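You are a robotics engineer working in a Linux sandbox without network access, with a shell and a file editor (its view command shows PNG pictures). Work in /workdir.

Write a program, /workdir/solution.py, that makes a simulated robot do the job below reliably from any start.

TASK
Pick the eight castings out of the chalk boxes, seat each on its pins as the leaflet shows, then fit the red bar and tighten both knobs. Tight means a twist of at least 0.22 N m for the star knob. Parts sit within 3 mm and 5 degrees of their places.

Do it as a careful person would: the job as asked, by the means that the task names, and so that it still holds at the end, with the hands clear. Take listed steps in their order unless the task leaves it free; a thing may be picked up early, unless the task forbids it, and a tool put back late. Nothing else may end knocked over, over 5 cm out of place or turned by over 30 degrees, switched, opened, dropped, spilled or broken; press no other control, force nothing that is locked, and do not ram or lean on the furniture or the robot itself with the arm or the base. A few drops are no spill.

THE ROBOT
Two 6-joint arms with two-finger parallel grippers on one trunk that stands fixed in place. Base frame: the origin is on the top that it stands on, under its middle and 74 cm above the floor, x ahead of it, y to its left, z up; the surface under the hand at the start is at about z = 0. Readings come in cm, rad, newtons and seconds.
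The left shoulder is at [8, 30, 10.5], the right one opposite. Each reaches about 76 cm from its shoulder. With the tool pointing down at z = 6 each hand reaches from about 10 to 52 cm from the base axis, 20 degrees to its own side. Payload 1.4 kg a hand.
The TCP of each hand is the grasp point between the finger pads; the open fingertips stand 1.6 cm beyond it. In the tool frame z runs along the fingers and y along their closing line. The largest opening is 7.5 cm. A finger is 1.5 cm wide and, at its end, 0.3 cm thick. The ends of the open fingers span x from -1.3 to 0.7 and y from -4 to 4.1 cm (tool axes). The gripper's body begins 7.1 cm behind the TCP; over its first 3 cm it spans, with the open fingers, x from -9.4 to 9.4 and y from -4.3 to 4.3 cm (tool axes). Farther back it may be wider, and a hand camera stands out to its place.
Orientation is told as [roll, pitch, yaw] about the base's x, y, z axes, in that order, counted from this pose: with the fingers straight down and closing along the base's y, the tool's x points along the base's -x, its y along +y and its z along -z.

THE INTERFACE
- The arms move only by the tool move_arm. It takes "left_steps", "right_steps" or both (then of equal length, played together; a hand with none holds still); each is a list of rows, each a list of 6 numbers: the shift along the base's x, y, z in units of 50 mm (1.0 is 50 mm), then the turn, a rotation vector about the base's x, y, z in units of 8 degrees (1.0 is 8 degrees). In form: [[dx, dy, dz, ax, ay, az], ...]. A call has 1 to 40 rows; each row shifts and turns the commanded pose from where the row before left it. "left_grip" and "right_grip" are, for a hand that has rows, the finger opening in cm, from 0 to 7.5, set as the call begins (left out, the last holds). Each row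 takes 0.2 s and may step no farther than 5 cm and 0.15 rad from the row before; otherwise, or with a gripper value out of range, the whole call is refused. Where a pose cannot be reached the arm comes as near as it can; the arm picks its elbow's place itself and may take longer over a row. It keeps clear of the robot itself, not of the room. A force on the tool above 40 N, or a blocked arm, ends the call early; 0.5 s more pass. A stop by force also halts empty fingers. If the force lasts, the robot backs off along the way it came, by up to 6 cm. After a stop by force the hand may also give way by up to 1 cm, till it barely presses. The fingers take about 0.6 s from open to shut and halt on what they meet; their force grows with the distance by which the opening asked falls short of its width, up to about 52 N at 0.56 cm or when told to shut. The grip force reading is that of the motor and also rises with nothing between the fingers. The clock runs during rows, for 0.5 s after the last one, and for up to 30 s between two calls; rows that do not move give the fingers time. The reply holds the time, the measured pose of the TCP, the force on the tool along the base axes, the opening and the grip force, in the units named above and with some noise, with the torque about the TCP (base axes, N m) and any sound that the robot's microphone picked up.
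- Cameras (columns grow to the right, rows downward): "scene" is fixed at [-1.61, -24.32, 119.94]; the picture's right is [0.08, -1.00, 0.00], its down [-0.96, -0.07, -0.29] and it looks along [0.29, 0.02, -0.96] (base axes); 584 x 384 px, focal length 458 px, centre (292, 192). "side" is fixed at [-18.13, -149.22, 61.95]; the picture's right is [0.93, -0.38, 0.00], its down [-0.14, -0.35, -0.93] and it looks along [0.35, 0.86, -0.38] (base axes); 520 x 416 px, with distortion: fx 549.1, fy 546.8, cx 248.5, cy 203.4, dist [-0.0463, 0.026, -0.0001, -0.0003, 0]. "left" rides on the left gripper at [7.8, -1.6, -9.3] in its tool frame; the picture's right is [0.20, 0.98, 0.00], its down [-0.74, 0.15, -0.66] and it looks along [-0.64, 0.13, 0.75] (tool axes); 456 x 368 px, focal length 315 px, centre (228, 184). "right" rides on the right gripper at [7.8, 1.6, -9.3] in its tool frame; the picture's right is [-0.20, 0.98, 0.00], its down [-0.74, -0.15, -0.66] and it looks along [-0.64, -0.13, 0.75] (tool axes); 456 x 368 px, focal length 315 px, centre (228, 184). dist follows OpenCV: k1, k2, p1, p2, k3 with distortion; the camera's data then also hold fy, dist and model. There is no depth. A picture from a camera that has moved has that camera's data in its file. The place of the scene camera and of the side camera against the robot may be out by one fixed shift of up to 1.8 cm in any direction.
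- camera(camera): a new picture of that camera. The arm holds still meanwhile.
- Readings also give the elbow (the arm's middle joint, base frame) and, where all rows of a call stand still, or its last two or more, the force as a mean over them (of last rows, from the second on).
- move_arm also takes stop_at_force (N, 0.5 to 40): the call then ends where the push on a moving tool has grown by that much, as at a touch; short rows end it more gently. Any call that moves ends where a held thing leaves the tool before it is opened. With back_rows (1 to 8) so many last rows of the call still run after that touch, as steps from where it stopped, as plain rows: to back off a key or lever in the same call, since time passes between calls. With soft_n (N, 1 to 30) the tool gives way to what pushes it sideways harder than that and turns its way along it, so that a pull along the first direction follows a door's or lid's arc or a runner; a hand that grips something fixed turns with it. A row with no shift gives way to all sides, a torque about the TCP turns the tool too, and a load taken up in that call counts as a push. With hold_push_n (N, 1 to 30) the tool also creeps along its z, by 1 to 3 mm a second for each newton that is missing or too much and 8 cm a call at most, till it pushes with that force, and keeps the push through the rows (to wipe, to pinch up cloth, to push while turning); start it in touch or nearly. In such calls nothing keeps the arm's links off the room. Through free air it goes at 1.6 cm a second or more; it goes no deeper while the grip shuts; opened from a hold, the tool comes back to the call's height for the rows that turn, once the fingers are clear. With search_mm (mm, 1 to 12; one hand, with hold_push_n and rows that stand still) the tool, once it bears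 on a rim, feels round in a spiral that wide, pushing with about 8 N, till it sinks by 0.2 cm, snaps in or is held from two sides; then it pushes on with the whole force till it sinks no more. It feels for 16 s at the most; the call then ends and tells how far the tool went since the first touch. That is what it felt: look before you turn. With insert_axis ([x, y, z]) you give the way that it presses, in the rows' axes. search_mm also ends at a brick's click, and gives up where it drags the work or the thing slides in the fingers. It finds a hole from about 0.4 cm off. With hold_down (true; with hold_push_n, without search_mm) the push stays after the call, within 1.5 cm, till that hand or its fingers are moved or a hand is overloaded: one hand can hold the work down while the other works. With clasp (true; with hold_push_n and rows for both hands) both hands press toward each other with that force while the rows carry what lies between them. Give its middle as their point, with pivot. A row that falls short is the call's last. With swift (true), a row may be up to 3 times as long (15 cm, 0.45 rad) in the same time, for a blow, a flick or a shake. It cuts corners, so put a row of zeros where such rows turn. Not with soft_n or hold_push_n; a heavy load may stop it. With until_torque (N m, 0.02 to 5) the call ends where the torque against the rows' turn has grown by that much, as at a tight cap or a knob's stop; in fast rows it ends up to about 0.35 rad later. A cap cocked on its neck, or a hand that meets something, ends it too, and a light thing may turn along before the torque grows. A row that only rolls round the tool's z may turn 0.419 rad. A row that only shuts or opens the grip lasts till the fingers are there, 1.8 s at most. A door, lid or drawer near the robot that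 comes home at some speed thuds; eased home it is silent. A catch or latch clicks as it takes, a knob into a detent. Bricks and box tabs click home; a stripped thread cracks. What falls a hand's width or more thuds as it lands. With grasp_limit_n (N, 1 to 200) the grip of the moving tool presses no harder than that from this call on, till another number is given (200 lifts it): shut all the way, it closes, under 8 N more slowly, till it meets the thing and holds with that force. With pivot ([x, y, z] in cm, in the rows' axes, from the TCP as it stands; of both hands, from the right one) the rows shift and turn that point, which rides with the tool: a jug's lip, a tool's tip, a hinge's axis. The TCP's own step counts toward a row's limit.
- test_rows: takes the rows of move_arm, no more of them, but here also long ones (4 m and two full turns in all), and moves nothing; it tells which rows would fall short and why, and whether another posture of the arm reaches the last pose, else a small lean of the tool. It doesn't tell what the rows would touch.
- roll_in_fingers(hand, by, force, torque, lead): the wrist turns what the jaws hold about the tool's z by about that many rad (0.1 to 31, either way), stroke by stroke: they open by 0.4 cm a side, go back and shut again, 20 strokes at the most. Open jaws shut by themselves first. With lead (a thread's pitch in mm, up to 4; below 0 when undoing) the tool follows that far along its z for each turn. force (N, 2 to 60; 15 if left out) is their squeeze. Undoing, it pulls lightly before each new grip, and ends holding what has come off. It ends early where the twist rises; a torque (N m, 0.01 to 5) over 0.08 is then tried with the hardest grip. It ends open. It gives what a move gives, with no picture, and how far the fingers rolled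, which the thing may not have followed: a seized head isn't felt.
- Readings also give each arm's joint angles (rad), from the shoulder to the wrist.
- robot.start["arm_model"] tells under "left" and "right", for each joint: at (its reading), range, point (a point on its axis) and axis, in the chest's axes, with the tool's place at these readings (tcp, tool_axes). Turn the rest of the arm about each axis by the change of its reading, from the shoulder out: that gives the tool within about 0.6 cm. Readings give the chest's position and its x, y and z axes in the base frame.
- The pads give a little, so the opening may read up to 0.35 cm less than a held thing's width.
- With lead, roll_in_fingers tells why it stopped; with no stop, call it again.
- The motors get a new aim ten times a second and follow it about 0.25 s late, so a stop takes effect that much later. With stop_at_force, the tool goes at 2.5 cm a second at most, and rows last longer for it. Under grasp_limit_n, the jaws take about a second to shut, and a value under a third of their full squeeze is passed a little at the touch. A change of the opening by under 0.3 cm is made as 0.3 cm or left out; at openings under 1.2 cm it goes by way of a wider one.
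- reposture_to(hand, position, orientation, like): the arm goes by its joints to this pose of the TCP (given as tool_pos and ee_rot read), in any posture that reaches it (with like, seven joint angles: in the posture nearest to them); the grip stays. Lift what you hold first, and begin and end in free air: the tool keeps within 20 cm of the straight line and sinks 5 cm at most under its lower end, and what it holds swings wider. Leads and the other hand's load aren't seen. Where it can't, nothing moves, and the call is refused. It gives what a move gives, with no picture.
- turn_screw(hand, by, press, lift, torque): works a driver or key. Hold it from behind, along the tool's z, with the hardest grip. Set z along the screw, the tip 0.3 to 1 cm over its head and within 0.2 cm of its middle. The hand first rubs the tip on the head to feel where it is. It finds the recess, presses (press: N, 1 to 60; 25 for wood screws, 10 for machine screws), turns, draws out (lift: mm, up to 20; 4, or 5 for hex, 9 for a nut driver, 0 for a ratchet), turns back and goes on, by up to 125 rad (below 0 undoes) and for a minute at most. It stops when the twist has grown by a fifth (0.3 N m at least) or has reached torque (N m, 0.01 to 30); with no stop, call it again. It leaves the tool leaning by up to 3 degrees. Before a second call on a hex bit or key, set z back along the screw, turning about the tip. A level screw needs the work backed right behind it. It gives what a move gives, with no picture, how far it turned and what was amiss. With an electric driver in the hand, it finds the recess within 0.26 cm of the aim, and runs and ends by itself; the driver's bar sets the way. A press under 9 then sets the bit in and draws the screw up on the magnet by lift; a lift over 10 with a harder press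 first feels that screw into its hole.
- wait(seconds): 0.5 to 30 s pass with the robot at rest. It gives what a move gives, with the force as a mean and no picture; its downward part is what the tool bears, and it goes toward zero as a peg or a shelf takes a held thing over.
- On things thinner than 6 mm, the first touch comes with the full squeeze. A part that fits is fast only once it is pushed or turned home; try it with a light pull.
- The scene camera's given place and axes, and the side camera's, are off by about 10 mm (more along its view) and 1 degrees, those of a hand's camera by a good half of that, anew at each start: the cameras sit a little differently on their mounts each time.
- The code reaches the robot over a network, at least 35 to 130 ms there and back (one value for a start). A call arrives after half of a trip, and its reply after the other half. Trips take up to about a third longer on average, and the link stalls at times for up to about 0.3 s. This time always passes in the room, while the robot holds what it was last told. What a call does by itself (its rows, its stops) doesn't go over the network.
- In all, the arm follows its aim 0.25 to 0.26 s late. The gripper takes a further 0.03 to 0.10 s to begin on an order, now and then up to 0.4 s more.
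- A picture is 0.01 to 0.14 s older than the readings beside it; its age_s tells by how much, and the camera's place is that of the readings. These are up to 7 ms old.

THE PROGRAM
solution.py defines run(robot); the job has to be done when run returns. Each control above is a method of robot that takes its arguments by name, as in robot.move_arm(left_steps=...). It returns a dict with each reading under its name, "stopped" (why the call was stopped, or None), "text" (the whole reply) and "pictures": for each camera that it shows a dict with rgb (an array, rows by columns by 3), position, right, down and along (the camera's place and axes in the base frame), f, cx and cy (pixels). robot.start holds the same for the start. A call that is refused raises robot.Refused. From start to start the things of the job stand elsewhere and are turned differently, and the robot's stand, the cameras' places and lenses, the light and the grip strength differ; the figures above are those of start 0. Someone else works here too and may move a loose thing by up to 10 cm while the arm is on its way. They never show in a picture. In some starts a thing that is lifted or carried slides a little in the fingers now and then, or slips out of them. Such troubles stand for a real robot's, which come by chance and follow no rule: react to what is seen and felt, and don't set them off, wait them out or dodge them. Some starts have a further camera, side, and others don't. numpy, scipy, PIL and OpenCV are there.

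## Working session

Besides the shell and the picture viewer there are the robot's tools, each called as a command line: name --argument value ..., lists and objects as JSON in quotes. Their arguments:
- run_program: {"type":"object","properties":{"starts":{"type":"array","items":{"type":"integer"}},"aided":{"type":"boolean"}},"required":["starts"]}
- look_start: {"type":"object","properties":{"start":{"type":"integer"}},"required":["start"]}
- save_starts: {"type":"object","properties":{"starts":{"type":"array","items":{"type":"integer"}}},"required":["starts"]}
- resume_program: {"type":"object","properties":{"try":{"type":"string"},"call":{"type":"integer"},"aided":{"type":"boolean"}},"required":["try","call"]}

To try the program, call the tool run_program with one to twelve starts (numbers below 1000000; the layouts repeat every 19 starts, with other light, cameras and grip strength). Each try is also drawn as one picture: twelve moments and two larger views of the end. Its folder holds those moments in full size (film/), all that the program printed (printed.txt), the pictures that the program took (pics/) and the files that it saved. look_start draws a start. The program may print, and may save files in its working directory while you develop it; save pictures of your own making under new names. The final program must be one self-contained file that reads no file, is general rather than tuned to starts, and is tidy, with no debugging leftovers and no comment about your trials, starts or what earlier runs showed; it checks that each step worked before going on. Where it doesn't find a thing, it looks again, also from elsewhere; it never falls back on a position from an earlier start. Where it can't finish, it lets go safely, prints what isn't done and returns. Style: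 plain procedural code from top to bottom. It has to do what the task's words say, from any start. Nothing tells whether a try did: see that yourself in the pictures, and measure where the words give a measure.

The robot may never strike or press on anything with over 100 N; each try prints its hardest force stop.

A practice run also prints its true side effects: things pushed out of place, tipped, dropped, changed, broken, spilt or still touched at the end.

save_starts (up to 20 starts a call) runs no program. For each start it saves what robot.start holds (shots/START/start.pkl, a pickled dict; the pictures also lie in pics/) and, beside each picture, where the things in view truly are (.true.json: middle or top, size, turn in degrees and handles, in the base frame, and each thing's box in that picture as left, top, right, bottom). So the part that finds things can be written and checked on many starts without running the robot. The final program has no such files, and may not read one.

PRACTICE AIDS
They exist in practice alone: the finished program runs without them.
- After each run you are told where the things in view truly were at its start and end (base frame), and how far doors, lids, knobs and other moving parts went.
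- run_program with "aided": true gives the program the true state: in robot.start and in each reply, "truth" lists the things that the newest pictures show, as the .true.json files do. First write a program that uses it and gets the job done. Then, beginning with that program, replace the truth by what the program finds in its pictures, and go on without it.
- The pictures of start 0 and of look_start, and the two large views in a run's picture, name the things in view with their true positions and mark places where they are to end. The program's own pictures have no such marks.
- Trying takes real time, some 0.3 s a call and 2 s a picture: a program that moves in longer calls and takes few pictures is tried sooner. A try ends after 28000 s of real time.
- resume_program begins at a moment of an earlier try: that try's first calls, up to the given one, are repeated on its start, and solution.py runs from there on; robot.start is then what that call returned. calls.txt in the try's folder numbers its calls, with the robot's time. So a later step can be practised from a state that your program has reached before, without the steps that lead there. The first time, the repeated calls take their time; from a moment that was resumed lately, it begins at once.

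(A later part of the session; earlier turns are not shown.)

```bash
cd /workdir && cat src/30_models.py src/40_find.py
```

```text
# ---------------------------------------------------------------- models of the things

def casting_shape(name):
    """Bosses, webs and nest of a casting, about the middle of its underside."""
    shape, hand, row, y = NESTS[name]
    bosses = np.array(SHAPES[shape]["bosses"], float) * [1, hand, 1, 1]
    middle = bosses[:, :2].mean(0)
    bosses[:, :2] -= middle
    grips = [(x - middle[0], hand * y - middle[1], hand * angle * DEG + half, width, cost)
             for x, y, angles, width, cost in GRIPS[shape] for angle in angles for half in (0, np.pi)]
    return dict(SHAPES[shape], name=name, bosses=bosses, grips=grips,
                nest=flat(row * ROW_X, y, np.pi * (row < 0), PAD_TOP) @ shift(*middle))


def casting_model(name):
    model = casting_shape(name)
    bosses, ring = model["bosses"], spokes(RING_POINTS)
    edges = [level_edges(np.r_[b[:2] + ring * (b[3] + RIM_IN), b[:2] + ring * (b[2] - RIM_OUT)],
                         CASTING_HEIGHT - RIM_Z, np.r_[ring, -ring]) for b in bosses]
    xy = grid_of((7.0, 0.1), (5.0, 0.1))
    xy = xy[outline_distance(model, xy) < 0]
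    on_boss = (norm(xy[:, None] - bosses[:, :2], axis=2) < bosses[:, 2]).any(1)
    relief = at_height(xy, np.where(on_boss, CASTING_HEIGHT, WEB_HEIGHT))
    return dict(model, kind="casting", channel="shade", edges=np.concatenate(edges), relief=relief,
                marks=at_height(bosses[model["pinned"], :2], 0.0), entry=PIN_TOP - PAD_TOP, turns=1,
                **grip_table(model["grips"], 0.35))


def rounded_box(half, radius, step):
    """Points round a rectangle with rounded corners, and their outward normals."""
    points, normals = [], []
    for k, normal in enumerate(spokes(4)):
        along, length = normal[::-1] * [-1, 1], half[1 - k % 2] - radius
        for t in np.linspace(-length, length, int(2 * length / step[k % 2]) + 2):
            points.append(normal * half[k % 2] + t * along)
            normals.append(normal)
    return np.array(points), np.array(normals)


def bar_model():
    xy = grid_of((BAR_HALF[0], 0.1), (BAR_HALF[1], 0.1))
    relief = at_height(xy, np.where((abs(xy) <= RIB_HALF).all(1), RIB_TOP, BAR_THICK))
    prisms = [(*rounded_box(BAR_HALF, 0.6, (0.15, 0.4)), 0.0, BAR_THICK),
              (*rounded_box(RIB_HALF, 0.1, (0.3, 0.4)), BAR_THICK, RIB_TOP)]
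    grips = [(0.0, 0.0, yaw, 2 * RIB_HALF[1], 0.0) for yaw in (0, np.pi)]
    return dict(kind="bar", channel="red", polarity=-1, prisms=prisms, relief=relief, turns=2,
                nest=flat(0, 0, np.pi / 2, POST_TOP), entry=STUD_TOP - POST_TOP,
                marks=np.array([(-STUD_Y, 0, 0), (STUD_Y, 0, 0)]), **grip_table(grips, BAR_THICK + 0.4))


def knob_model(way):
    ring = spokes(24)
    prisms = [(LOBE_OUT * lobe + LOBE_RADIUS * ring, ring, STAR_FOOT + 0.05, KNOB_HEIGHT - 0.05) for lobe in spokes(6)]
    prisms.append((STAR_CORE * ring, ring, STAR_FOOT + 0.05, KNOB_HEIGHT - 0.05))
    width = 2 * (LOBE_OUT * np.sin(60 * DEG) + LOBE_RADIUS)
    grips = [(0.0, 0.0, k * 15 * DEG, *((3.8, ROUGH_GRIP) if k % 4 else (width, 0.0))) for k in range(24)]
    return dict(kind="knob", channel="shade", polarity=1, prisms=prisms, turns=24,
                relief=disc(0, 0, LOBE_OUT + LOBE_RADIUS, KNOB_HEIGHT), marks=np.zeros((1, 3)),
                nest=flat(0, way * STUD_Y, 0, POST_TOP + BAR_THICK), entry=STUD_TOP - POST_TOP - BAR_THICK,
                **grip_table(grips, 1.0))


def grip_table(grips, floor):
    """Each grip at each lean, as the tool's pose on the thing, with the fingertips at height floor."""
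    table = []
    for x, y, yaw, width, cost in grips:
        for lean in LEANS:
            pose = flat(x, y, yaw) @ turn(y=-lean) @ DOWN @ shift(0.25 * np.sin(3 * lean), 0, -0.85)
            lowest = apply(pose, [(-0.55, 0, TIP), (0.6, 0, TIP)])[:, 2].min()
            table.append((shift(z=floor - lowest) @ pose, width, lean, cost >= ROUGH_GRIP,
                          cost + ((lean - 6 * DEG) / 0.35) ** 2))
    return dict(zip(("grips", "widths", "leans", "rough", "costs"), map(np.array, zip(*table))))


def edges_of(model, pic, T):
    """A casting's bright rims; of the bar or a knob, the outline that it shows to this camera."""
    if "edges" in model:
        return model["edges"]
    eye, edges = (inv(T) @ pic["pose"])[:2, 3], []
    cover = np.zeros(pic["shade"].shape, np.float32)
    for xy, normals, foot, top in model["prisms"]:
        edges.append(level_edges(xy, np.where(((eye - xy) * normals).sum(1) > 0, foot, top), normals))
        corners = np.clip(project(pic, T, np.r_[at_height(xy, foot), at_height(xy, top)]) - 0.5, -2000, 2000)
        cv2.fillConvexPoly(cover, cv2.convexHull((corners * 8).astype(np.int32)), 1.0, shift=3)
    edges = np.concatenate(edges)
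    uv, normal = edge_pixels(pic, T, edges)
    edges = edges[sample(cover, (uv + 2.5 * normal)[None])[0] < 0.3]
    edges[:, 2] = edges[:, 0] + model["polarity"] * (edges[:, 2] - edges[:, 0])
    return edges


def outline_distance(model, xy):
    """How far points lie outside a casting's outline, seen from above."""
    bosses = model["bosses"]
    distance = (norm(xy[:, None] - bosses[:, :2], axis=2) - bosses[:, 2]).min(1)
    for i, j, half_i, half_j in model["webs"]:
        start, span = bosses[i, :2], bosses[j, :2] - bosses[i, :2]
        t = np.clip((xy - start) @ span / (span @ span), 0, 1)
        distance = np.minimum(distance, norm(xy - start - t[:, None] * span, axis=1) - half_i - t * (half_j - half_i))
    return distance


def jig_map():
    """The distance to the nearest yellow outline, on a grid of JIG_CELL over the plate."""
    xy = grid_of((PLATE_HALF[0] + 2, JIG_CELL), (PLATE_HALF[1] + 2, JIG_CELL))
    distance = np.min([outline_distance(model, apply(inv(model["nest"]), at_height(xy, 0.0))[:, :2])
                       for model in map(casting_shape, NESTS)], 0) - OUTLINE_GAP
    return distance.reshape(len(np.unique(xy[:, 0])), -1)


def jig_relief():
    """Points on top of the jig's plate, pins and studs."""
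    points = [at_height(grid_of((PLATE_HALF[0], MAP_CELL / 2), (PLATE_HALF[1], MAP_CELL / 2)), 0.0)]
    for model in map(casting_shape, NESTS):
        for x, y, _, bore in model["bosses"]:
            points.append(disc(*apply(model["nest"], (x, y, 0))[:2], bore, PAD_TOP))
        for (x, y, _, bore), top in zip(model["bosses"][model["pinned"]], (INNER_PIN_TOP, PIN_TOP, PIN_TOP)):
            points.append(disc(*apply(model["nest"], (x, y, 0))[:2], bore, top))
    for y in (-STUD_Y, STUD_Y):
        points += [disc(0, y, 1.0, POST_TOP), disc(0, y, 0.4, STUD_TOP)]
    return np.concatenate(points)


def finger_edges(gap):
    edges = []
    for way in (-1, 1):
        corners = (FINGER_OUTLINE + [0, gap / 2, 0]) * [1, way, 1]
        outward = [(0, way, 0), (0, way, 0), (0, 0, 1), (-0.5, -way, 0.5), (-1, -way, 0)]
        for start, end, out, count in zip(corners, corners[1:], outward, (10, 10, 3, 4, 14)):
            points = start + (np.arange(count)[:, None] + 0.5) / count * (end - start)
            edges.append(edge_points(points, (end - start) / norm(end - start), np.array(out, float)))
    return np.concatenate(edges)


def finger_mask(pic, tool, gap):
    """1 where the hand hides the view of its own camera."""
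    mask = np.zeros(pic["shade"].shape, np.uint8)
    for way in (-1, 1):
        corners = [project(pic, tool, [(x, way * (gap / 2 + y), z) for x, y in
                                       ((back, inner), (front, inner), (front, outer))])
                   for z, back, front, inner, outer in FINGER_SECTIONS]
        for pair in zip(corners, corners[1:]):
            cv2.fillConvexPoly(mask, cv2.convexHull(np.concatenate(pair).astype(np.int32)), 1)
    mask[-45:] = 1
    return cv2.dilate(mask, np.ones((7, 7), np.uint8)).astype(np.float32)

# ---------------------------------------------------------------- finding things in a picture

def yellow_lines(pic):
    """The pixels along the middle of thin yellow lines."""
    rgb = np.log(pic["colour"] + 30)
    yellow = cv2.GaussianBlur((rgb[..., 0] + rgb[..., 1]) / 2 - rgb[..., 2], (0, 0), 1.3)
    gy, gx = np.gradient(yellow)
    gxy, gxx = np.gradient(gx)
    gyy = np.gradient(gy, axis=0)
    curve = (gxx + gyy) / 2 - np.hypot((gxx - gyy) / 2, gxy)
    angle = 0.5 * np.arctan2(2 * gxy, gxx - gyy) + np.pi / 2
    nx, ny = np.cos(angle), np.sin(angle)
    step = -(gx * nx + gy * ny) / np.minimum(curve, -1e-6)
    around = cv2.blur(pic["shade"], (9, 9))
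    line = (curve < -0.014) & (abs(step) < 0.6) & (pic["shade"] > around) & (pic["red"] < 0.25) & (pic["hidden"] == 0)
    rows, columns = np.nonzero(line)
    return np.c_[columns + 0.5 + (step * nx)[line], rows + 0.5 + (step * ny)[line]]


def off_outline(outlines, xy):
    cells = (xy + np.add(PLATE_HALF, 2)) / JIG_CELL
    return map_coordinates(outlines, np.moveaxis(cells, -1, 0), order=1, mode="nearest")


def fit_jig(pic, outlines, prior, spread, search):
    """The jig's pose that lays its outlines on the picture's yellow lines, and how many points agree."""
    pixels = yellow_lines(pic)
    xy, depth = on_plane(pic, inv(prior) @ pic["pose"], pixels, 0.0)
    near = (abs(xy) < np.add(PLATE_HALF, search)).all(1)
    pixels, xy, scale = pixels[near], xy[near], pic["f"] / depth[near]
    if len(pixels) < 60:
        return dict(count=0, match=0.0)
    shifts = grid_of((search, 0.2), (search, 0.2))
    score = np.exp(-(off_outline(outlines, xy[::1 + len(xy) // 400] - shifts[:, None]) / 0.25) ** 2).mean(1)

    def errors(v):
        camera = inv(prior @ twist(v * spread)) @ pic["pose"]
        return off_outline(outlines, on_plane(pic, camera, pixels, 0.0)[0]) * scale

    v = np.r_[0, 0, 0, shifts[score.argmax()], 0] / spread
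    for soft in (6, 3, 1.5, 0.7):
        v, covariance = solve(errors, v, 3, soft)
    agree = abs(errors(v)) < 0.8
    return dict(pose=prior @ twist(v * spread), covariance=covariance * np.outer(spread, spread),
                count=agree.sum(), match=agree.mean())


def top_view(pic, channel, corner, size, cell, z):
    """A channel resampled on the plane at height z, rows along x and columns along y."""
    x, y = (corner[i] + cell * np.arange(int(size[i] / cell)) for i in (0, 1))
    points = at_height(np.stack(np.meshgrid(x, y, indexing="ij"), -1), z)
    pixels = project(pic, np.eye(4), points)
    return sample(pic[channel], pixels), in_sight(pic, pixels)


def peaks(image, floor, apart, most):
    """The highest local maxima, as (row, column)."""
    top = (image >= cv2.dilate(image, np.ones((apart, apart), np.uint8))) & (image > floor)
    return np.argwhere(top)[np.argsort(-image[top])[:most]]


def ring_response(view, visible, radius, bore, cell):
    """How much each place of a top view looks like a bright boss with a dark bore."""
    reach = int((radius + 0.45) / cell)
    r = np.hypot(*np.mgrid[-reach:reach + 1, -reach:reach + 1]) * cell
    zones = [r < bore, (r > bore + 0.08) & (r < radius - 0.05), (r > radius + 0.08) & (r < radius + 0.45)]
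    hole, face, rim = (cv2.filter2D(view, -1, (zone / zone.sum()).astype(np.float32)) for zone in zones)
    quarters = []
    for way in spokes(4):
        zone = zones[1] & (np.tensordot(way, np.mgrid[-reach:reach + 1, -reach:reach + 1], 1) * cell > 0.6 * r)
        quarters.append(cv2.filter2D(view, -1, (zone / zone.sum()).astype(np.float32)))
    return np.where(visible, np.minimum(np.min(quarters, 0) - hole, 2 * (face - rim) + 0.1), 0).astype(np.float32)


def casting_template(model, blur):
    """Points on and around a casting, with the shade expected there."""
    xy = grid_of((7.0, 0.2), (5.0, 0.2))
    outside = outline_distance(model, xy)
    r = norm(xy[:, None] - model["bosses"][:, :2], axis=2)

    def smooth(values, width):
        return cv2.GaussianBlur(values.reshape(71, -1).astype(np.float32), (0, 0), width / 0.2).ravel()

    def within(radii):
        return np.clip((radii - r).max(1) / 0.2 + 0.5, 0, 1)

    value = np.where(outside < -0.1, 0.15, -0.6 * smooth(outside < 0, 0.8))
    value += within(model["bosses"][:, 2] - 0.05) * (0.5 - value)
    value += within(model["bosses"][:, 3]) * (-0.7 - value)
    z = np.select([within(model["bosses"][:, 2] + 0.3) > 0, outside < 0], [CASTING_HEIGHT, WEB_HEIGHT], 0.7)
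    return at_height(xy, z)[outside < 0.6], smooth(value, blur)[outside < 0.6]


def likeness(pic, template, poses):
    """The correlation of the picture with a template at each pose, less for what is out of sight."""
    points, value = template
    world = np.einsum("kij,nj->kni", poses[:, :3, :3], points) + poses[:, None, :3, 3]
    pixels = project(pic, np.eye(4), world)
    weight = in_sight(pic, pixels).astype(np.float32)
    count = weight.sum(1, keepdims=True) + 1e-6
    seen = sample(pic["shade"], pixels)
    seen = (seen - (seen * weight).sum(1, keepdims=True) / count) * weight
    value = (value - (value * weight).sum(1, keepdims=True) / count) * weight
    spread = ((seen ** 2).sum(1) + 0.05 ** 2 * count[:, 0]) * ((value ** 2).sum(1) + 1e-6)
    return (seen * value).sum(1) / np.sqrt(spread) * np.sqrt(weight.mean(1))


def spot_castings(pic, models, corner, size, cell):
    """Likely places of these castings on the table within an area: (likeness, name, pose), best first."""
    view, visible = top_view(pic, "shade", corner, size, cell, CASTING_HEIGHT)
    rings = {(r, bore): ring_response(view, visible, r, bore, cell)
             for r, bore in {tuple(b[2:]) for model in models for b in model["bosses"]}}
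    loose = {key: cv2.dilate(image, np.ones((3, 3), np.uint8)) for key, image in rings.items()}
    angles = np.arange(180) * 2 * DEG
    turns = np.array([turn(z=angle)[:2, :2] for angle in angles])
    blur = max(0.08, 0.6 * pic["pose"][2, 3] / pic["f"])
    found = []
    for model in models:
        bosses, template, tried = model["bosses"], casting_template(model, blur), []
        for anchor in bosses[:2]:
            spots = corner + cell * peaks(rings[tuple(anchor[2:])], 0.03, int(1.2 / cell) | 1, 60)
            places = spots[:, None, None] + np.einsum("aij,bj->abi", turns, bosses[:, :2] - anchor[:2])
            for spot, place in zip(spots, places):
                cells = (place - corner)[..., ::-1] / cell + 0.5
                fit = np.mean([np.tanh(sample(loose[tuple(b[2:])], cells[None, :, i])[0] / 0.2)
                               for i, b in enumerate(bosses)], 0)
                tried += [(fit[a], flat(*spot, angles[a]) @ shift(*-anchor[:2]))
                          for a, _ in peaks(fit[:, None], 0.1, 9, 3)]
        poses = np.array([T for _, T in sorted(tried, key=lambda entry: -entry[0])[:60]]).reshape(-1, 4, 4)
        if not len(poses):
            continue
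        for T in poses[np.argsort(-likeness(pic, template, poses))[:6]]:
            for step in (0.2, 0.1, 0.1):
                options = T @ np.array([flat(x * step, y * step, a * step / 4) for x, y, a in grid_of(*[(1, 1)] * 3)])
                scores = likeness(pic, template, options)
                T = options[scores.argmax()]
            found.append((scores.max(), model["name"], T))
    return sorted(found, key=lambda entry: -entry[0])


def spot_rectangle(pic, channel, half, z):
    """The place on the table of a rectangle that stands out in this channel: (likeness, pose)."""
    view, visible = top_view(pic, channel, *TABLE, 0.5, z)
    view = np.where(visible, np.clip((view - np.median(view[visible])) / 0.3, 0, 1), 0.3).astype(np.float32)
    reach = np.ceil(np.hypot(*half) + 3)
    xy = grid_of((reach, 0.5), (reach, 0.5))
    best = (0.0, np.eye(4))
    for angle in np.arange(-90, 90, 2) * DEG:
        outside = (abs(xy @ turn(z=angle)[:2, :2]) - half).max(1).reshape(int(4 * reach + 1), -1)
        inner, rim = outside < 0, (outside > 0.5) & (outside < 3)
        response = cv2.filter2D(view, -1, (inner / inner.sum() - rim / rim.sum()).astype(np.float32))
        if response.max() > best[0]:
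            cell = np.unravel_index(response.argmax(), response.shape)
            best = (response.max(), flat(*(TABLE[0] + 0.5 * np.array(cell)), angle))
    return best


def spot_knobs(pic, corner, size, cell):
    """Likely places of knobs within an area, as dark discs on the bare table: (likeness, pose), best first."""
    view, visible = top_view(pic, "shade", corner, size, cell, KNOB_HEIGHT - 0.5)
    if not visible.any():
        return []
    view = view - np.median(view[visible])
    reach = int(3.6 / cell)
    offsets = np.mgrid[-reach:reach + 1, -reach:reach + 1] * cell
    r = np.hypot(*offsets)
    inner, outer = [], []
    for way in spokes(6):
        sector = np.tensordot(way, offsets, 1) >= 0.8 * r
        for means, zone in ((inner, sector & (r < 1.5)), (outer, sector & (r > 2.6) & (r < 3.6))):
            means.append(cv2.filter2D(view, -1, (zone / zone.sum()).astype(np.float32)))
    around = np.median(outer, 0)
    contrast = np.minimum(around - np.max(inner, 0), 0.4) - np.sort(abs(outer - around), 0)[3] - abs(around) / 2
    visible[[0, 1, 2, -3, -2, -1]] = visible[:, [0, 1, 2, -3, -2, -1]] = False
    contrast = np.where(visible, cv2.blur(contrast, (3, 3)), 0).astype(np.float32)
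    return [(3 * contrast[tuple(spot)], flat(*(corner + cell * spot), 0.0))
            for spot in peaks(contrast, 0.1, int(4 / cell) | 1, 8)]


def spot_leaflet(pic, jig):
    """The ends of the foot of the leaflet's stand: the near edge of the white area beyond the jig."""
    corner, cell = jig[:2, 3] + [8, -50], 0.25
    view, visible = top_view(pic, "shade", corner, (36, 100), cell, 0.0)
    table = np.median(top_view(pic, "shade", corner - [25, 0], (25, 100), 1.0, 0.0)[0])
    white = cv2.morphologyEx((visible & (view > table + 0.25)).astype(np.uint8), cv2.MORPH_CLOSE, np.ones((5, 5)))
    count, labels, stats, _ = cv2.connectedComponentsWithStats(white)
    if count < 2 or stats[1:, cv2.CC_STAT_AREA].max() * cell ** 2 < 100:
        return None
    area = labels == 1 + stats[1:, cv2.CC_STAT_AREA].argmax()
    columns = np.flatnonzero(area.any(0))
    front = corner + cell * np.c_[area.argmax(0)[columns], columns]
    lines = [(slope, x) for slope in np.arange(-0.5, 0.5, 0.01) for x in front[::8] @ [1, -slope]]
    on_line = max((abs(front @ [1, -slope] - x) < 0.5 for slope, x in lines), key=np.sum)
    return front[on_line][[0, -1]]
```

```bash
cd /workdir && cat src/50_arm.py src/60_see.py
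```

```text
# ---------------------------------------------------------------- the arms

def read_pose(reply, side):
    T = shift(*reply[side + "_tool_pos"])
    T[:3, :3] = Rotation.from_euler("xyz", reply[side + "_ee_rot"]).as_matrix()
    return T @ DOWN


def new_arm(start, side):
    tool = read_pose(start, side)
    mount = inv(tool) @ prepared(start["pictures"][side])["given"]
    return dict(side=side, q=inverse(side, tool), command=inverse(side, tool), bias=np.zeros(6), trail=TRAIL.copy(),
                gap=start[side + "_finger_gap"], given_mount=mount, mount=mount, load=np.zeros((0, 3)))


def joint_errors(errors, q):
    """How far the joints truly lie from their readings: offsets, and sag as the arm stretches."""
    forearm = np.sin(q[..., 1] + q[..., 2])
    total = errors[:6] + np.zeros_like(q)
    total[..., 1] += errors[6] * (np.sin(q[..., 1]) + forearm - 1.3)
    total[..., 2] += errors[7] * (forearm - 0.9)
    return total


def pose_at(belief, side, q):
    errors = belief[ARM_AT[side]]
    return forward(side, q + joint_errors(errors, q)) @ turn(*errors[8:])


def tool_of(job, arm):
    return pose_at(job["belief"], arm["side"], arm["q"])


def joints_for(job, side, T):
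    """The joint readings at which the tool truly has this pose."""
    errors = job["belief"][ARM_AT[side]]
    q = inverse(side, T @ turn(*-errors[8:]))
    return q - joint_errors(errors, q - errors[:6])


def leeway(job, side, T):
    """How far the joints stay from their limits at these poses, with room left for their trail."""
    q, (low, high) = joints_for(job, side, T), JOINT_RANGE[side]
    bend = q[..., 2] + job["belief"][ARM_AT[side]][2] - low[2]
    return np.minimum((np.minimum(q - low, high - q) - TRAIL).min(-1), bend)


def take_reply(job, moved, reply):
    for side, arm in job["arms"].items():
        arm["q"] = inverse(side, read_pose(reply, side))
        arm["gap"] = reply[side + "_finger_gap"]
        if reply["stopped"] and side == moved["side"]:
            arm["command"] = arm["q"].copy()
    return reply


def rows_for(arm, commands):
    """The rows of move_arm that lead through these joint commands."""
    rows = []
    for q in np.clip(commands, *JOINT_RANGE[arm["side"]]):
        before, after = forward(arm["side"], arm["command"]), forward(arm["side"], q)
        row = np.r_[(after - before)[:3, 3] / 5, untwist(after @ inv(before))[:3] / (8 * DEG)]
        parts = int(max(norm(row[:3]), norm(row[3:])) / 0.98) + 1
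        rows += [(row / parts).tolist()] * parts
        arm["command"] = q
    return rows


def drive(job, arm, path, rest=2, touching=False, **options):
    """Follows a path of joint readings, each joint led by as much as it trails. False if it was stopped."""
    path = np.vstack([arm["q"], path])
    ways, way, last = np.zeros_like(path), np.zeros(6), path[0]
    for k, q in enumerate(path):
        moves = abs(q - last) * LEVER > 0.04
        ways[k] = way = np.where(moves, np.sign(q - last), way)
        last = np.where(moves, q, last)
    ways = np.where(ways == 0, ways[(ways != 0).argmax(0), np.arange(6)], ways)
    lead = ways * arm["trail"]
    lead[:, 1] *= 0.3 + 0.6 * (np.sin(path[:, 1]) + np.sin(path[:, 1] + path[:, 2]))
    rows = rows_for(arm, np.where(ways == 0, arm["command"], path + arm["bias"] + lead))
    rows += [[0.0] * 6] * rest
    for k in range(0, len(rows), 40):
        reply = job["robot"].move_arm(**{arm["side"] + "_steps": rows[k:k + 40]}, **options)
        if take_reply(job, arm, reply)["stopped"]:
            return False
    if not touching:
        miss = np.clip(path[-1] - arm["q"], -TRAIL, TRAIL) * abs(way) * (0.5 if len(path) < 8 else 0.2)
        arm["bias"] = np.clip(arm["bias"] + miss, -3 * TRAIL, 3 * TRAIL)
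        arm["trail"] = np.clip(arm["trail"] + 0.3 * miss * way, 0.6 * TRAIL, 1.5 * TRAIL)
    return True


def slide(job, arm, goal, pace=1.0, **options):
    """Moves the tool along a straight line, by about pace cm a row."""
    start = tool_of(job, arm)
    way = untwist(inv(start) @ goal)
    count = int(max(norm(way[3:]), 25 * norm(way[:3])) / pace) + 1
    poses = np.array([start @ twist(way * k / count) for k in range(1, count + 1)])
    return drive(job, arm, joints_for(job, arm["side"], poses), **options)


def miss_of(job, arm, goal, points):
    """How far the worst of these points of the tool lies from where the goal puts it."""
    return norm(apply(tool_of(job, arm), points) - apply(goal, points), axis=1).max()


def settle(job, arm, goal, points, tolerance, tries=4):
    for _ in range(tries):
        if miss_of(job, arm, goal, points) < tolerance:
            break
        slide(job, arm, goal)


def set_fingers(job, arm, opening, **options):
    options.update({arm["side"] + "_steps": [[0.0] * 6], arm["side"] + "_grip": float(opening)})
    return take_reply(job, arm, job["robot"].move_arm(**options))


def joint_path(start, goal, lift, pace):
    """Joint readings from start to goal, drawn toward the tucked posture on the way by this share."""
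    t = np.linspace(0, 1, 101)[:, None]
    swing = np.clip((t - 0.2 * lift) / (1 - 0.4 * lift), 0, 1)
    path = start + swing * (goal - start)
    path[:, 1:5] += lift * np.clip(np.minimum(t, 1 - t) / 0.25, 0, 1) * (TUCKED - path)[:, 1:5]
    length = np.r_[0, np.cumsum(norm(np.diff(path, axis=0) * np.maximum(LEVER, 37), axis=1) + 1e-6)]
    count = int(length[-1] / pace) + 3
    share = np.arange(1, count + 1) / count
    ease = min(0.5, 2.5 / count)
    share = np.cumsum(np.minimum(np.minimum(share, 1 - share + 0.5 / count) / ease, 1))
    return np.stack([np.interp(share / share[-1] * length[-1], length, joint) for joint in path.T], 1)


def swing_to(job, arm, q):
    """Goes through free air to these joint readings, no higher than it has to."""
    best = None
    for lift in (0, 0.1, 0.2, 0.35, 0.5, 0.75, 1.0):
        path = np.vstack([arm["q"], joint_path(arm["q"], q, lift, 1.5)])
        poses = np.array([pose_at(job["belief"], arm["side"], step) for step in path])
        room = clearance(job["wide map"], poses, np.r_[hand_points(arm["gap"]), arm["load"]])
        steps = np.arange(len(room))
        wanted = np.minimum(1.2, np.minimum(room[0] + 0.1 * steps, room[-1] + 0.1 * steps[::-1]) - 0.3)
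        if best is None or (room - wanted).min() > best[0]:
            best = ((room - wanted).min(), lift)
        if best[0] >= 0:
            break
    return drive(job, arm, joint_path(arm["q"], q, best[1], 3.5 if len(arm["load"]) else 5.0))


def park(job, arm, posture):
    q = posture * [np.sign(BASE[arm["side"]][1]), 1, 1, 1, 1, 1]
    if abs(arm["q"] - q)[:4].max() > 0.15:
        swing_to(job, arm, np.r_[q[:5], np.clip(arm["q"][5], -1, 1)])


def travel(job, arm, goal):
    """Takes the tool to a pose in free air, once the other arm is out of its way."""
    for other in job["arms"].values():
        if other is not arm and other["q"][0] * np.sign(BASE[other["side"]][1]) < ASIDE[0] - 0.2:
            park(job, other, ASIDE)
    return swing_to(job, arm, joints_for(job, arm["side"], goal))


# ---------------------------------------------------------------- room to move

def hand_points(gap):
    """Points on the fingers, the gripper's body and its camera, in tool axes."""
    fingers = [(x, way * (gap / 2 + y), z) for way in (-1, 1)
               for level in np.linspace(FINGER_SECTIONS[:-1], FINGER_SECTIONS[1:], 4).reshape(-1, 5)
               for z, back, front, inner, outer in [level]
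               for x in np.linspace(back, front, 4) for y in (inner, outer)]
    body = grid_of((5.0, 2.5), (4.3, 4.3), (7.0, 3.5)) + [-TCP_OUT, 0, -14.1]
    camera = grid_of((1.6, 1.6), (3.2, 1.6), (1.5, 3.0)) + [7.8, 0, -9.3]
    return np.r_[fingers, body, camera]


def map_cells(xy):
    return np.clip(np.rint((xy - MAP[0]) / MAP_CELL).astype(int), 0, np.array(MAP[1]) - 1)


def clearance(heights, poses, points):
    """For each pose, the least height of these points of the tool over what stands below them."""
    world = np.einsum("kij,nj->kni", poses[:, :3, :3], points) + poses[:, None, :3, 3]
    cells = map_cells(world[..., :2])
    return (world[..., 2] - heights[cells[..., 0], cells[..., 1]]).min(1)


def raise_map(heights, points):
    cells = map_cells(points[:, :2])
    np.maximum.at(heights, (cells[:, 0], cells[:, 1]), points[:, 2])


def disc(x, y, radius, z):
    xy = grid_of(*[(radius, MAP_CELL / 2)] * 2)
    return at_height(xy[norm(xy, axis=1) <= radius] + [x, y], z)


def draw_maps(job, without=None, standing=None):
    """Height maps of all that stands on the table, grown by a small margin and by a wide one."""
    heights = np.zeros(MAP[1], np.float32)
    for x, y, radius, z in FIXTURES:
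        raise_map(heights, disc(x, y, radius, z))
    heights[map_cells(np.array([WALL_X, 0]))[0]:] = 100
    if job["leaflet"] is not None:
        start, end = job["leaflet"]
        slope = grid_of((5.0, MAP_CELL / 2), (norm(end - start) / 2 + 1, MAP_CELL / 2)) + [5, 0]
        stand = flat(*(start + end) / 2, np.arctan2(start[0] - end[0], end[1] - start[1]))
        raise_map(heights, apply(stand, at_height(slope, 1.5 + slope[:, 0] * LEAFLET_SLOPE)))
    if job["jig seen"]:
        raise_map(heights, apply(jig_of(job["belief"]), job["jig relief"]))
    for name, T in job["places"].items():
        if name != without:
            raise_map(heights, apply(T, job["models"][name]["relief"]))
    if standing is not None:
        raise_map(heights, at_height(apply(tool_of(job, standing), grid_of((10.0, 0.5), (5.0, 0.5), (10.0, 2.0)) - [0, 0, 10])[:, :2], 100.0))
    for key, cells in (("close map", 3), ("wide map", 13)):
        job[key] = cv2.dilate(heights, cv2.getStructuringElement(cv2.MORPH_ELLIPSE, (cells, cells)))

# ---------------------------------------------------------------- looking and learning

def jig_of(belief):
    return flat(*belief[JIG_AT])


def loose_of(belief):
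    return flat(*belief[LOOSE_AT])


def aim_camera(job, pic):
    """Gives a hand camera's picture the pose that the belief puts it at."""
    arm = job["arms"][pic["side"]]
    pic["tool"] = pose_at(job["belief"], arm["side"], pic["q"])
    pic["pose"] = pic["tool"] @ arm["mount"]
    return pic


def look(job, arm):
    side = arm["side"]
    pic = prepared(job["robot"].camera(camera=side)["pictures"][side])
    arm["q"] = inverse(side, pic["given"] @ inv(arm["given_mount"]))
    pic = aim_camera(job, dict(pic, side=side, q=arm["q"], gap=arm["gap"]))
    pic["hidden"] = finger_mask(pic, pic["tool"], arm["gap"])
    return pic


def learn(job, pic, place, fit):
    """Updates the belief from one sighting of a thing whose pose is place(belief).

    Returns the thing's pose as the arm should take it from where it is now.
    """
    side, mount = pic["side"], job["arms"][pic["side"]]["mount"]
    seen = inv(pic["pose"]) @ fit["pose"]

    def miss(belief):
        return untwist(inv(pose_at(belief, side, pic["q"]) @ mount @ seen) @ place(belief))

    blur = 4 * fit["covariance"]
    noise = blur + np.diag(VIEW_NOISE ** 2)
    belief, doubt = job["belief"], job["doubt"]
    for _ in range(2):
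        r, jacobian = linearised(miss, belief)
        r = r + jacobian @ (job["belief"] - belief)
        scatter = jacobian @ doubt @ jacobian.T + noise
        surprise = max(1.0, r @ inv(scatter) @ r / 20)
        gain = doubt @ jacobian.T @ inv(scatter + (surprise ** 2 - 1) * noise)
        belief = job["belief"] - gain @ r
    job["belief"], job["doubt"] = belief, doubt - gain @ jacobian @ doubt
    return aim_camera(job, pic)["pose"] @ seen @ twist(blur @ inv(noise) @ miss(belief))


def see_jig(job, pic):
    """The jig's pose as this picture shows it, or as believed where too little of it shows."""
    fit = fit_jig(pic, job["outlines"], jig_of(job["belief"]), np.array([0.02] * 3 + [0.6] * 3), 0.8)
    return learn(job, pic, jig_of, fit) if fit["count"] >= 150 else jig_of(job["belief"])


def view_poses(target, yaws, leans, distances):
    """Tool poses whose camera has the target in the free part of its picture, with their costs."""
    options = [(yaw, lean, distance) for yaw in yaws for lean in leans for distance in distances]
    poses = [shift(*target) @ turn(z=yaw) @ turn(y=-lean) @ DOWN @ shift(*-(CAMERA_AT + distance * VIEW_RAY))
             for yaw, lean, distance in options]
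    return np.array(poses), np.array([distance + 20 * abs(lean) for _, lean, distance in options])


def view_from(job, side, target, yaw, distances, yaw_cost):
    """The best free pose from which this hand sees the target, turned about as wished: (cost, pose)."""
    yaws = yaw + np.arange(-12, 12) * 15 * DEG
    poses, costs = view_poses(target, yaws, np.arange(-10, 31, 10) * DEG, distances)
    costs = costs + yaw_cost * np.repeat(abs(yaws - yaw), len(poses) // len(yaws))
    free = (leeway(job, side, poses) > 0.02) & (clearance(job["wide map"], poses, hand_points(OPEN)) > 2.0)
    costs = np.where(free & (poses[:, 2, 3] > 6.0), costs, np.inf)
    return costs.min(), poses[costs.argmin()]


def fit_mount(arm, pics):
    """Finds where the camera sits on the hand, from the open fingers in its pictures."""
    fits = []
    for pic in pics:
        pic, edges = dict(pic, pose=arm["given_mount"], hidden=0 * pic["hidden"]), finger_edges(pic["gap"])
        rough = best_shift(pic, "shade", edges, np.eye(4), grid_of(*[(1.6, 0.16)] * 3), 2.5)[0]
        fits.append(fit_edges(pic, "shade", edges, np.eye(4), np.array([0.01] * 3 + [0.6] * 3), rough))
    fits = sorted(fits, key=lambda fit: -fit["match"])[:(len(fits) + 1) // 2]
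    arm["mount"] = inv(twist(np.median([untwist(fit["pose"]) for fit in fits], 0))) @ arm["given_mount"]


def calibrate(job, arm, views):
    """Looks at the jig from several sides, to learn where it is and how the arm errs."""
    side, pics = arm["side"], []
    jig = jig_of(job["belief"])
    toward = np.arctan2(jig[1, 3] - BASE[side][1], jig[0, 3] - BASE[side][0])
    set_fingers(job, arm, OPEN)
    for x, y, yaw in ((0, 0, 0), (-4, 8, -70), (4, -8, 70), (4, 8, 0), (-4, -8, 0))[:views]:
        cost, pose = view_from(job, side, apply(jig, (x, y, 0)), toward + yaw * DEG, (26, 30, 36), 20.0)
        if np.isfinite(cost) and travel(job, arm, pose):
            pics.append(look(job, arm))
    if not pics:
        return False
    fit_mount(arm, pics)
    for pic in pics:
        pic["hidden"] = finger_mask(aim_camera(job, pic), pic["tool"], pic["gap"])
    wide = np.array([0.06] * 3 + [3.0, 3.0, 1.5])
    trials = [(fit_jig(pic, job["outlines"], jig @ shift(z=z) @ turn(z=half), wide, 7.0), half, pic)
              for pic in pics for half in (0.0, np.pi) for z in (-1.0, 1.0)]
    fit, half, first = max(trials, key=lambda trial: trial[0]["count"] * trial[0]["match"])
    if fit["count"] < 200 or fit["match"] < 0.45:
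        return False
    job["belief"][JIG_AT][2] += half
    learn(job, first, jig_of, fit)
    for pic in pics:
        fit = fit_jig(aim_camera(job, pic), job["outlines"], jig_of(job["belief"]), wide / 2, 3.0)
        if pic is not first and fit["count"] >= 200 and fit["match"] >= 0.45:
            learn(job, pic, jig_of, fit)
    return True


def scene_picture(job):
    """A picture of the scene camera, with the robot masked out."""
    pic = prepared(job["robot"].camera(camera="scene")["pictures"]["scene"])
    pic["pose"] = job["scene fix"] @ pic["given"]
    limbs = [((0, 0, 0), (0, 0, 80), 6.0)]
    for side, arm in job["arms"].items():
        foot, tool = np.array([*BASE[side], 0.0]), tool_of(job, arm)
        elbow = apply(shift(*foot) @ turn(z=arm["q"][0]) @ shift(SHOULDER_OUT, 0, SHOULDER_Z) @ turn(y=arm["q"][1]),
                      (0, 0, UPPER_ARM))
        wrist, body = apply(tool, [(-TCP_OUT, 0, -HAND - WRIST), (0, 0, -7)])
        limbs += [(foot, foot + [0, 0, SHOULDER_Z], 6.5), (foot + [0, 0, SHOULDER_Z], elbow, 5.5),
                  (elbow, wrist, 7.0), (wrist, body, 9.5)]
    for start, end, radius in limbs:
        points = np.linspace(start, end, 30)
        for pixel, depth in zip(project(pic, np.eye(4), points), apply(inv(pic["pose"]), points)[:, 2]):
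            cv2.circle(pic["hidden"], tuple(np.clip(pixel, -5000, 5000).astype(int).tolist()),
                       int(radius * pic["f"] / max(depth, 20)), 1.0, -1)
    return pic


def note_bare_table(job, pic):
    """Notes which cells of the map show nothing but the table, or chalk on it."""
    view, visible = top_view(pic, "shade", MAP[0], np.multiply(MAP[1], MAP_CELL), MAP_CELL, 0.5)
    even = cv2.morphologyEx(view, cv2.MORPH_OPEN, np.ones((5, 5), np.uint8))
    level = np.clip((even - np.median(even[visible])) * 100 + 128, 0, 255).astype(np.uint8)
    odd = abs(level.astype(int) - cv2.medianBlur(level, 61)) > 16
    odd |= top_view(pic, "red", MAP[0], np.multiply(MAP[1], MAP_CELL), MAP_CELL, 0.5)[0] > 0.3
    job["bare"][visible] = cv2.dilate(odd.astype(np.uint8), np.ones((9, 9), np.uint8))[visible] == 0
```

```bash
cd /workdir && cat src/65_things.py src/70_plan.py
```

```text
# ---------------------------------------------------------------- keeping track of the loose things

def match_near(pic, model, T, search, swing, spread):
    """Fits a model near the pose T: within search cm along its own level, and within the angle swing."""
    step = max(0.12, search / 12)
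    shifts = at_height(grid_of((search, step), (search, step)), 0.0)
    angle = step / norm(model["relief"][:, :2], axis=1).max()
    poses = [T @ turn(z=k * angle) for k in range(-int(swing / angle), int(swing / angle) + 1, 2)] + [T]
    tried = [best_shift(pic, model["channel"], edges_of(model, pic, pose)[::2], pose, shifts) for pose in poses]
    pose = max(tried, key=lambda entry: entry[1])[0]
    for reaches in ((6, 4), (2.5, 1.5)):
        prior = T @ levelled(inv(T) @ pose, 0.0)
        fit = fit_edges(pic, model["channel"], edges_of(model, pic, pose), prior, spread, pose, reaches)
        pose = fit["pose"]
    return fit


def convincing(fit):
    return fit["match"] > 0.75 and fit["seen"] > 0.3


def overlap(job, name, T, other, U):
    """Whether two things at these poses would stand on the same ground."""
    if norm(T[:2, 3] - U[:2, 3]) > 24:
        return False
    a, b = (apply(pose, job["models"][n]["relief"][::7])[:, :2] for n, pose in ((name, T), (other, U)))
    near = cdist(a, b) < 0.3
    return max(near.any(0).mean(), near.any(1).mean()) > 0.12


def claim(job, name, T):
    """Notes where a thing lies; whatever else was thought to lie there doesn't."""
    for other, place in list(job["places"].items()):
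        if other != name and other not in job["done"] and overlap(job, name, T, other, place):
            forget(job, other)
    job["places"][name] = T
    job["sure"].add(name)


def forget(job, name):
    job["places"].pop(name, None)
    job["sure"].discard(name)


def note_sighting(job, pic, name, fit):
    """Takes a fit of a thing that lies flat on the table as its place, and learns from it."""
    job["belief"][LOOSE_AT] = *fit["pose"][:2, 3], yaw_of(fit["pose"])
    job["doubt"][LOOSE_AT, :] = job["doubt"][:, LOOSE_AT] = 0
    job["doubt"][LOOSE_AT, LOOSE_AT] = np.diag(DOUBT[LOOSE_AT] ** 2)
    claim(job, name, levelled(learn(job, pic, loose_of, fit)))


def loose_names(job, kind):
    return [name for name, model in job["models"].items() if model["kind"] == kind and name not in job["done"]]


def beside_jig(job, T):
    """Whether this place is on the table, off the jig and within the arms' range."""
    xy = apply(inv(jig_of(job["belief"])), T[:3, 3])[:2]
    return (abs(xy) > PLATE_HALF).any() and min(norm(T[:2, 3] - BASE[side]) for side in SIDES) < 72


def recognise(job, pic, name, middle, half):
    """Looks for a thing around this point in a hand's picture. Other castings are noted too."""
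    model, corner, size, cell = job["models"][name], middle[:2] - half, (2 * half, 2 * half), half / 100
    if model["kind"] == "casting":
        spots = spot_castings(pic, [job["models"][n] for n in loose_names(job, "casting")], corner, size, cell)
        distinct = []
        for score, other, T in spots:
            if score > 0.25 and not any(n == other and norm(U - T) < 1 for n, U in distinct):
                distinct.append((other, T))
        fits = [(other, match_near(pic, job["models"][other], T, 0.25, 0, ON_TABLE)) for other, T in distinct[:16]]
        fits = [(other, fit) for other, fit in fits if fit["good"].reshape(-1, 2 * RING_POINTS).mean(1).min() > 0.5]
    elif model["kind"] == "knob":
        fits = [(name, match_near(pic, model, T, 0.8, 30 * DEG, ON_TABLE)) for _, T in spot_knobs(pic, corner, size, cell)]
    else:
        T = spot_rectangle(pic, "red", BAR_HALF, 1.0)[1]
        fits = [(name, match_near(pic, model, T, 3.0, 4 * DEG, ON_TABLE))]
    taken = {}
    for other, fit in sorted(fits, key=lambda entry: -entry[1]["match"]):
        T = fit["pose"]
        if (convincing(fit) and fit["seen"] > 0.55 and other not in taken and beside_jig(job, T) and abs(T[2, 3]) < 1.0
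                and not any(overlap(job, other, T, n, U["pose"]) for n, U in taken.items())):
            taken[other] = fit
            claim(job, other, levelled(T, 0.0))
    if name in taken:
        note_sighting(job, pic, name, taken[name])
    return name in taken


def survey(job, pic):
    """Gives rough places to the things that no hand camera has confirmed, from a scene picture."""
    note_bare_table(job, pic)
    wanted = [name for name in job["models"] if name not in job["sure"]]
    spots = spot_castings(pic, [job["models"][name] for name in wanted if name in NESTS], *TABLE, 0.2)
    if "red bar" in wanted:
        score, T = spot_rectangle(pic, "red", BAR_HALF, 1.0)
        spots.append((score, "red bar", T))
    for score, T in spot_knobs(pic, *TABLE, 0.2):
        left = T[1, 3] > job["belief"][JIG_AT][1]
        spots += [(min(score, 0.7) - 0.02 * (left != (name == "left knob")), name, T)
                  for name in wanted if job["models"][name]["kind"] == "knob"]
    for name in wanted:
        forget(job, name)
    for score, name, T in sorted(spots, key=lambda entry: -entry[0]):
        if (score > 0.45 and name not in job["places"] and beside_jig(job, T)
                and not any(overlap(job, name, T, other, U) for other, U in job["places"].items())
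                and not any(other == name and norm(T[:2, 3] - U[:2, 3]) < 3 for other, U in job["dead ends"])):
            job["places"][name] = T
    draw_maps(job)


def view_place(job, name, target, wide, wish=None):
    """Looks at a point of the table with the hand that sees it best, and tells if the thing is there."""
    draw_maps(job)
    options = []
    for side in SIDES:
        wished = wish is not None and wish[0] == side
        yaw = wish[1] if wished else np.arctan2(target[1] - BASE[side][1], target[0] - BASE[side][0])
        cost, pose = view_from(job, side, target, yaw, (30, 33, 36, 40) if wide else (20, 23, 26, 30, 36), 3.0)
        options.append((cost - 6 * wished, side, pose))
    cost, side, pose = min(options, key=lambda option: option[0])
    if not np.isfinite(cost):
        return False
    arm = job["arms"][side]
    if arm["gap"] < OPEN - 0.5:
        set_fingers(job, arm, OPEN)
    return travel(job, arm, pose) and recognise(job, look(job, arm), name, target, 17 if wide else 12)


def find(job, name):
    """Gets a close look at a thing: where it was last seen, then by the scene camera, then all over the table."""
    job["dead ends"] = []
    for attempt in range(4):
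        if name not in job["places"]:
            for arm in job["arms"].values():
                park(job, arm, (AWAY, ASIDE)[attempt == 2])
            survey(job, scene_picture(job))
        if name in job["places"]:
            place, wish = job["places"][name], None
            plan = plan_move(job, name, ferry=False)
            if plan and name != "red bar":
                wish = plan["side"], yaw_of(place @ job["models"][name]["grips"][plan["grip"]] @ DOWN)
            for wide in (name == "red bar", True):
                if name in job["places"] and view_place(job, name, place[:3, 3] + [0, 0, 1.5], wide, wish):
                    return True
                wish = None
            job["dead ends"].append((name, place))
            forget(job, name)
    for x, y in sorted(grid_of((18, 18), (72, 18)) + [32, 0], key=lambda xy: xy[1]):
        if beside_jig(job, shift(x, y)) and view_place(job, name, np.array([x, y, 1.5]), True):
            return True
    return False

# ---------------------------------------------------------------- planning

def backed(poses, rise):
    """Tool poses drawn back along the fingers till they are this much higher."""
    result = np.array(poses)
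    result[..., :3, 3] += poses[..., :3, 2] * rise / poses[..., 2:3, 2]
    return result


def reach_costs(job, side, poses, above):
    room = np.minimum(leeway(job, side, poses), leeway(job, side, above))
    stretch = norm(poses[..., :2, 3] - BASE[side], axis=-1)
    return np.where(room > 0, 6 * np.maximum(0.15 - room, 0) + (stretch / 50) ** 2, np.inf)


def room_costs(job, model, poses, spare):
    """Rules out the grips whose fingers, opened by spare, or whose body would touch something else."""
    costs, gaps = np.zeros(len(poses)), np.ceil(4 * (model["widths"] + spare)) / 4
    for gap in np.unique(gaps):
        points, which = hand_points(gap), gaps == gap
        fingers = clearance(job["close map"], poses[which], points[points[:, 2] > -4.5])
        body = clearance(job["wide map"], poses[which], points[points[:, 2] <= -4.5])
        costs[which] = np.where((fingers > 0.1) & (body > 0.5), np.maximum(2 - body, 0), np.inf)
    return costs


def table_costs(job, side, model, place):
    """For each grip, the cost of taking the thing from this place on the table or leaving it there."""
    poses = place @ model["grips"]
    return reach_costs(job, side, poses, backed(poses, 4.0)) + room_costs(job, model, poses, 2.0)


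def nest_costs(job, side, model):
    """For each grip, the least cost of fitting the thing, and by how much it is then turned in its nest."""
    turns = np.arange(model["turns"]) * 2 * np.pi / model["turns"]
    costs = []
    for angle in turns:
        poses = jig_of(job["belief"]) @ model["nest"] @ turn(z=angle) @ model["grips"]
        cost = reach_costs(job, side, poses, shift(z=model["entry"] + 1.5) @ poses) + room_costs(job, model, poses, 0.9)
        if model["kind"] == "knob":
            cost += np.where(model["leans"] == 0, abs(joints_for(job, side, poses)[:, 5]), np.inf)
        costs.append(np.where(model["rough"], np.inf, 2 * cost + model["costs"]))
    return np.min(costs, 0), turns[np.argmin(costs, 0)]


def free_spots(job, model):
    """Places on the table where the thing could lie with room all round it."""
    spots = np.array([flat(x + 28, y, yaw + np.pi) for x, y, yaw in grid_of((18, 3), (54, 3), (np.pi * 11 / 12, np.pi / 6))])
    outline = cv2.convexHull(model["relief"][:, :2].astype(np.float32))[::2, 0]
    points = at_height(np.r_[outline + 1.0 * outline / norm(outline, axis=1, keepdims=True),
                             model["relief"][::97, :2]], 0.0)
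    return spots[clearance(job["wide map"] + ~job["bare"], spots, points) > -0.1]


def plan_move(job, name, ferry=True):
    """The hand, grip and goal for a thing: its nest, or else a spot from which a new grip gets it there."""
    model, place = job["models"][name], job["places"][name]
    draw_maps(job, name)
    take = {side: table_costs(job, side, model, place) for side in SIDES}
    fit = {side: nest_costs(job, side, model) for side in SIDES}
    totals = np.array([take[side] + fit[side][0] for side in SIDES])
    least = min(fit[side][0].min() for side in SIDES)
    index, grip = np.unravel_index(totals.argmin(), totals.shape)
    straight = dict(side=SIDES[index], grip=grip, spot=None, turn=fit[SIDES[index]][1][grip])
    if totals.min() < least + 4.0:
        return straight
    if not ferry:
        return None
    note_bare_table(job, scene_picture(job))
    spots = free_spots(job, model)

    def rough(side, costs):
        """For each spot, the least cost among the cheapest grips, by reach alone."""
        best = np.argsort(costs)[:40]
        poses = spots[:, None] @ model["grips"][best]
        return (reach_costs(job, side, poses, backed(poses, 4.0)) + costs[best]).min(1)

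    take = {side: take[side] + model["costs"] for side in SIDES}
    costs = sum(np.minimum(*(rough(side, leg[side]) for side in SIDES))
                for leg in (take, {side: fit[side][0] for side in SIDES}))
    way = 0.02 * norm(spots[:, :2, 3] - place[:2, 3], axis=1)
    best = (np.inf, None)
    for k in np.argsort(costs + way)[:120:3]:
        there = {side: table_costs(job, side, model, spots[k]) for side in SIDES}
        first = np.array([take[side] + there[side] for side in SIDES])
        total = first.min() + way[k] + min((there[side] + fit[side][0]).min() for side in SIDES)
        if total < best[0]:
            index, grip = np.unravel_index(first.argmin(), first.shape)
            best = (total, dict(side=SIDES[index], grip=grip, spot=spots[k], turn=0.0))
    return straight if totals.min() < best[0] else best[1]
```

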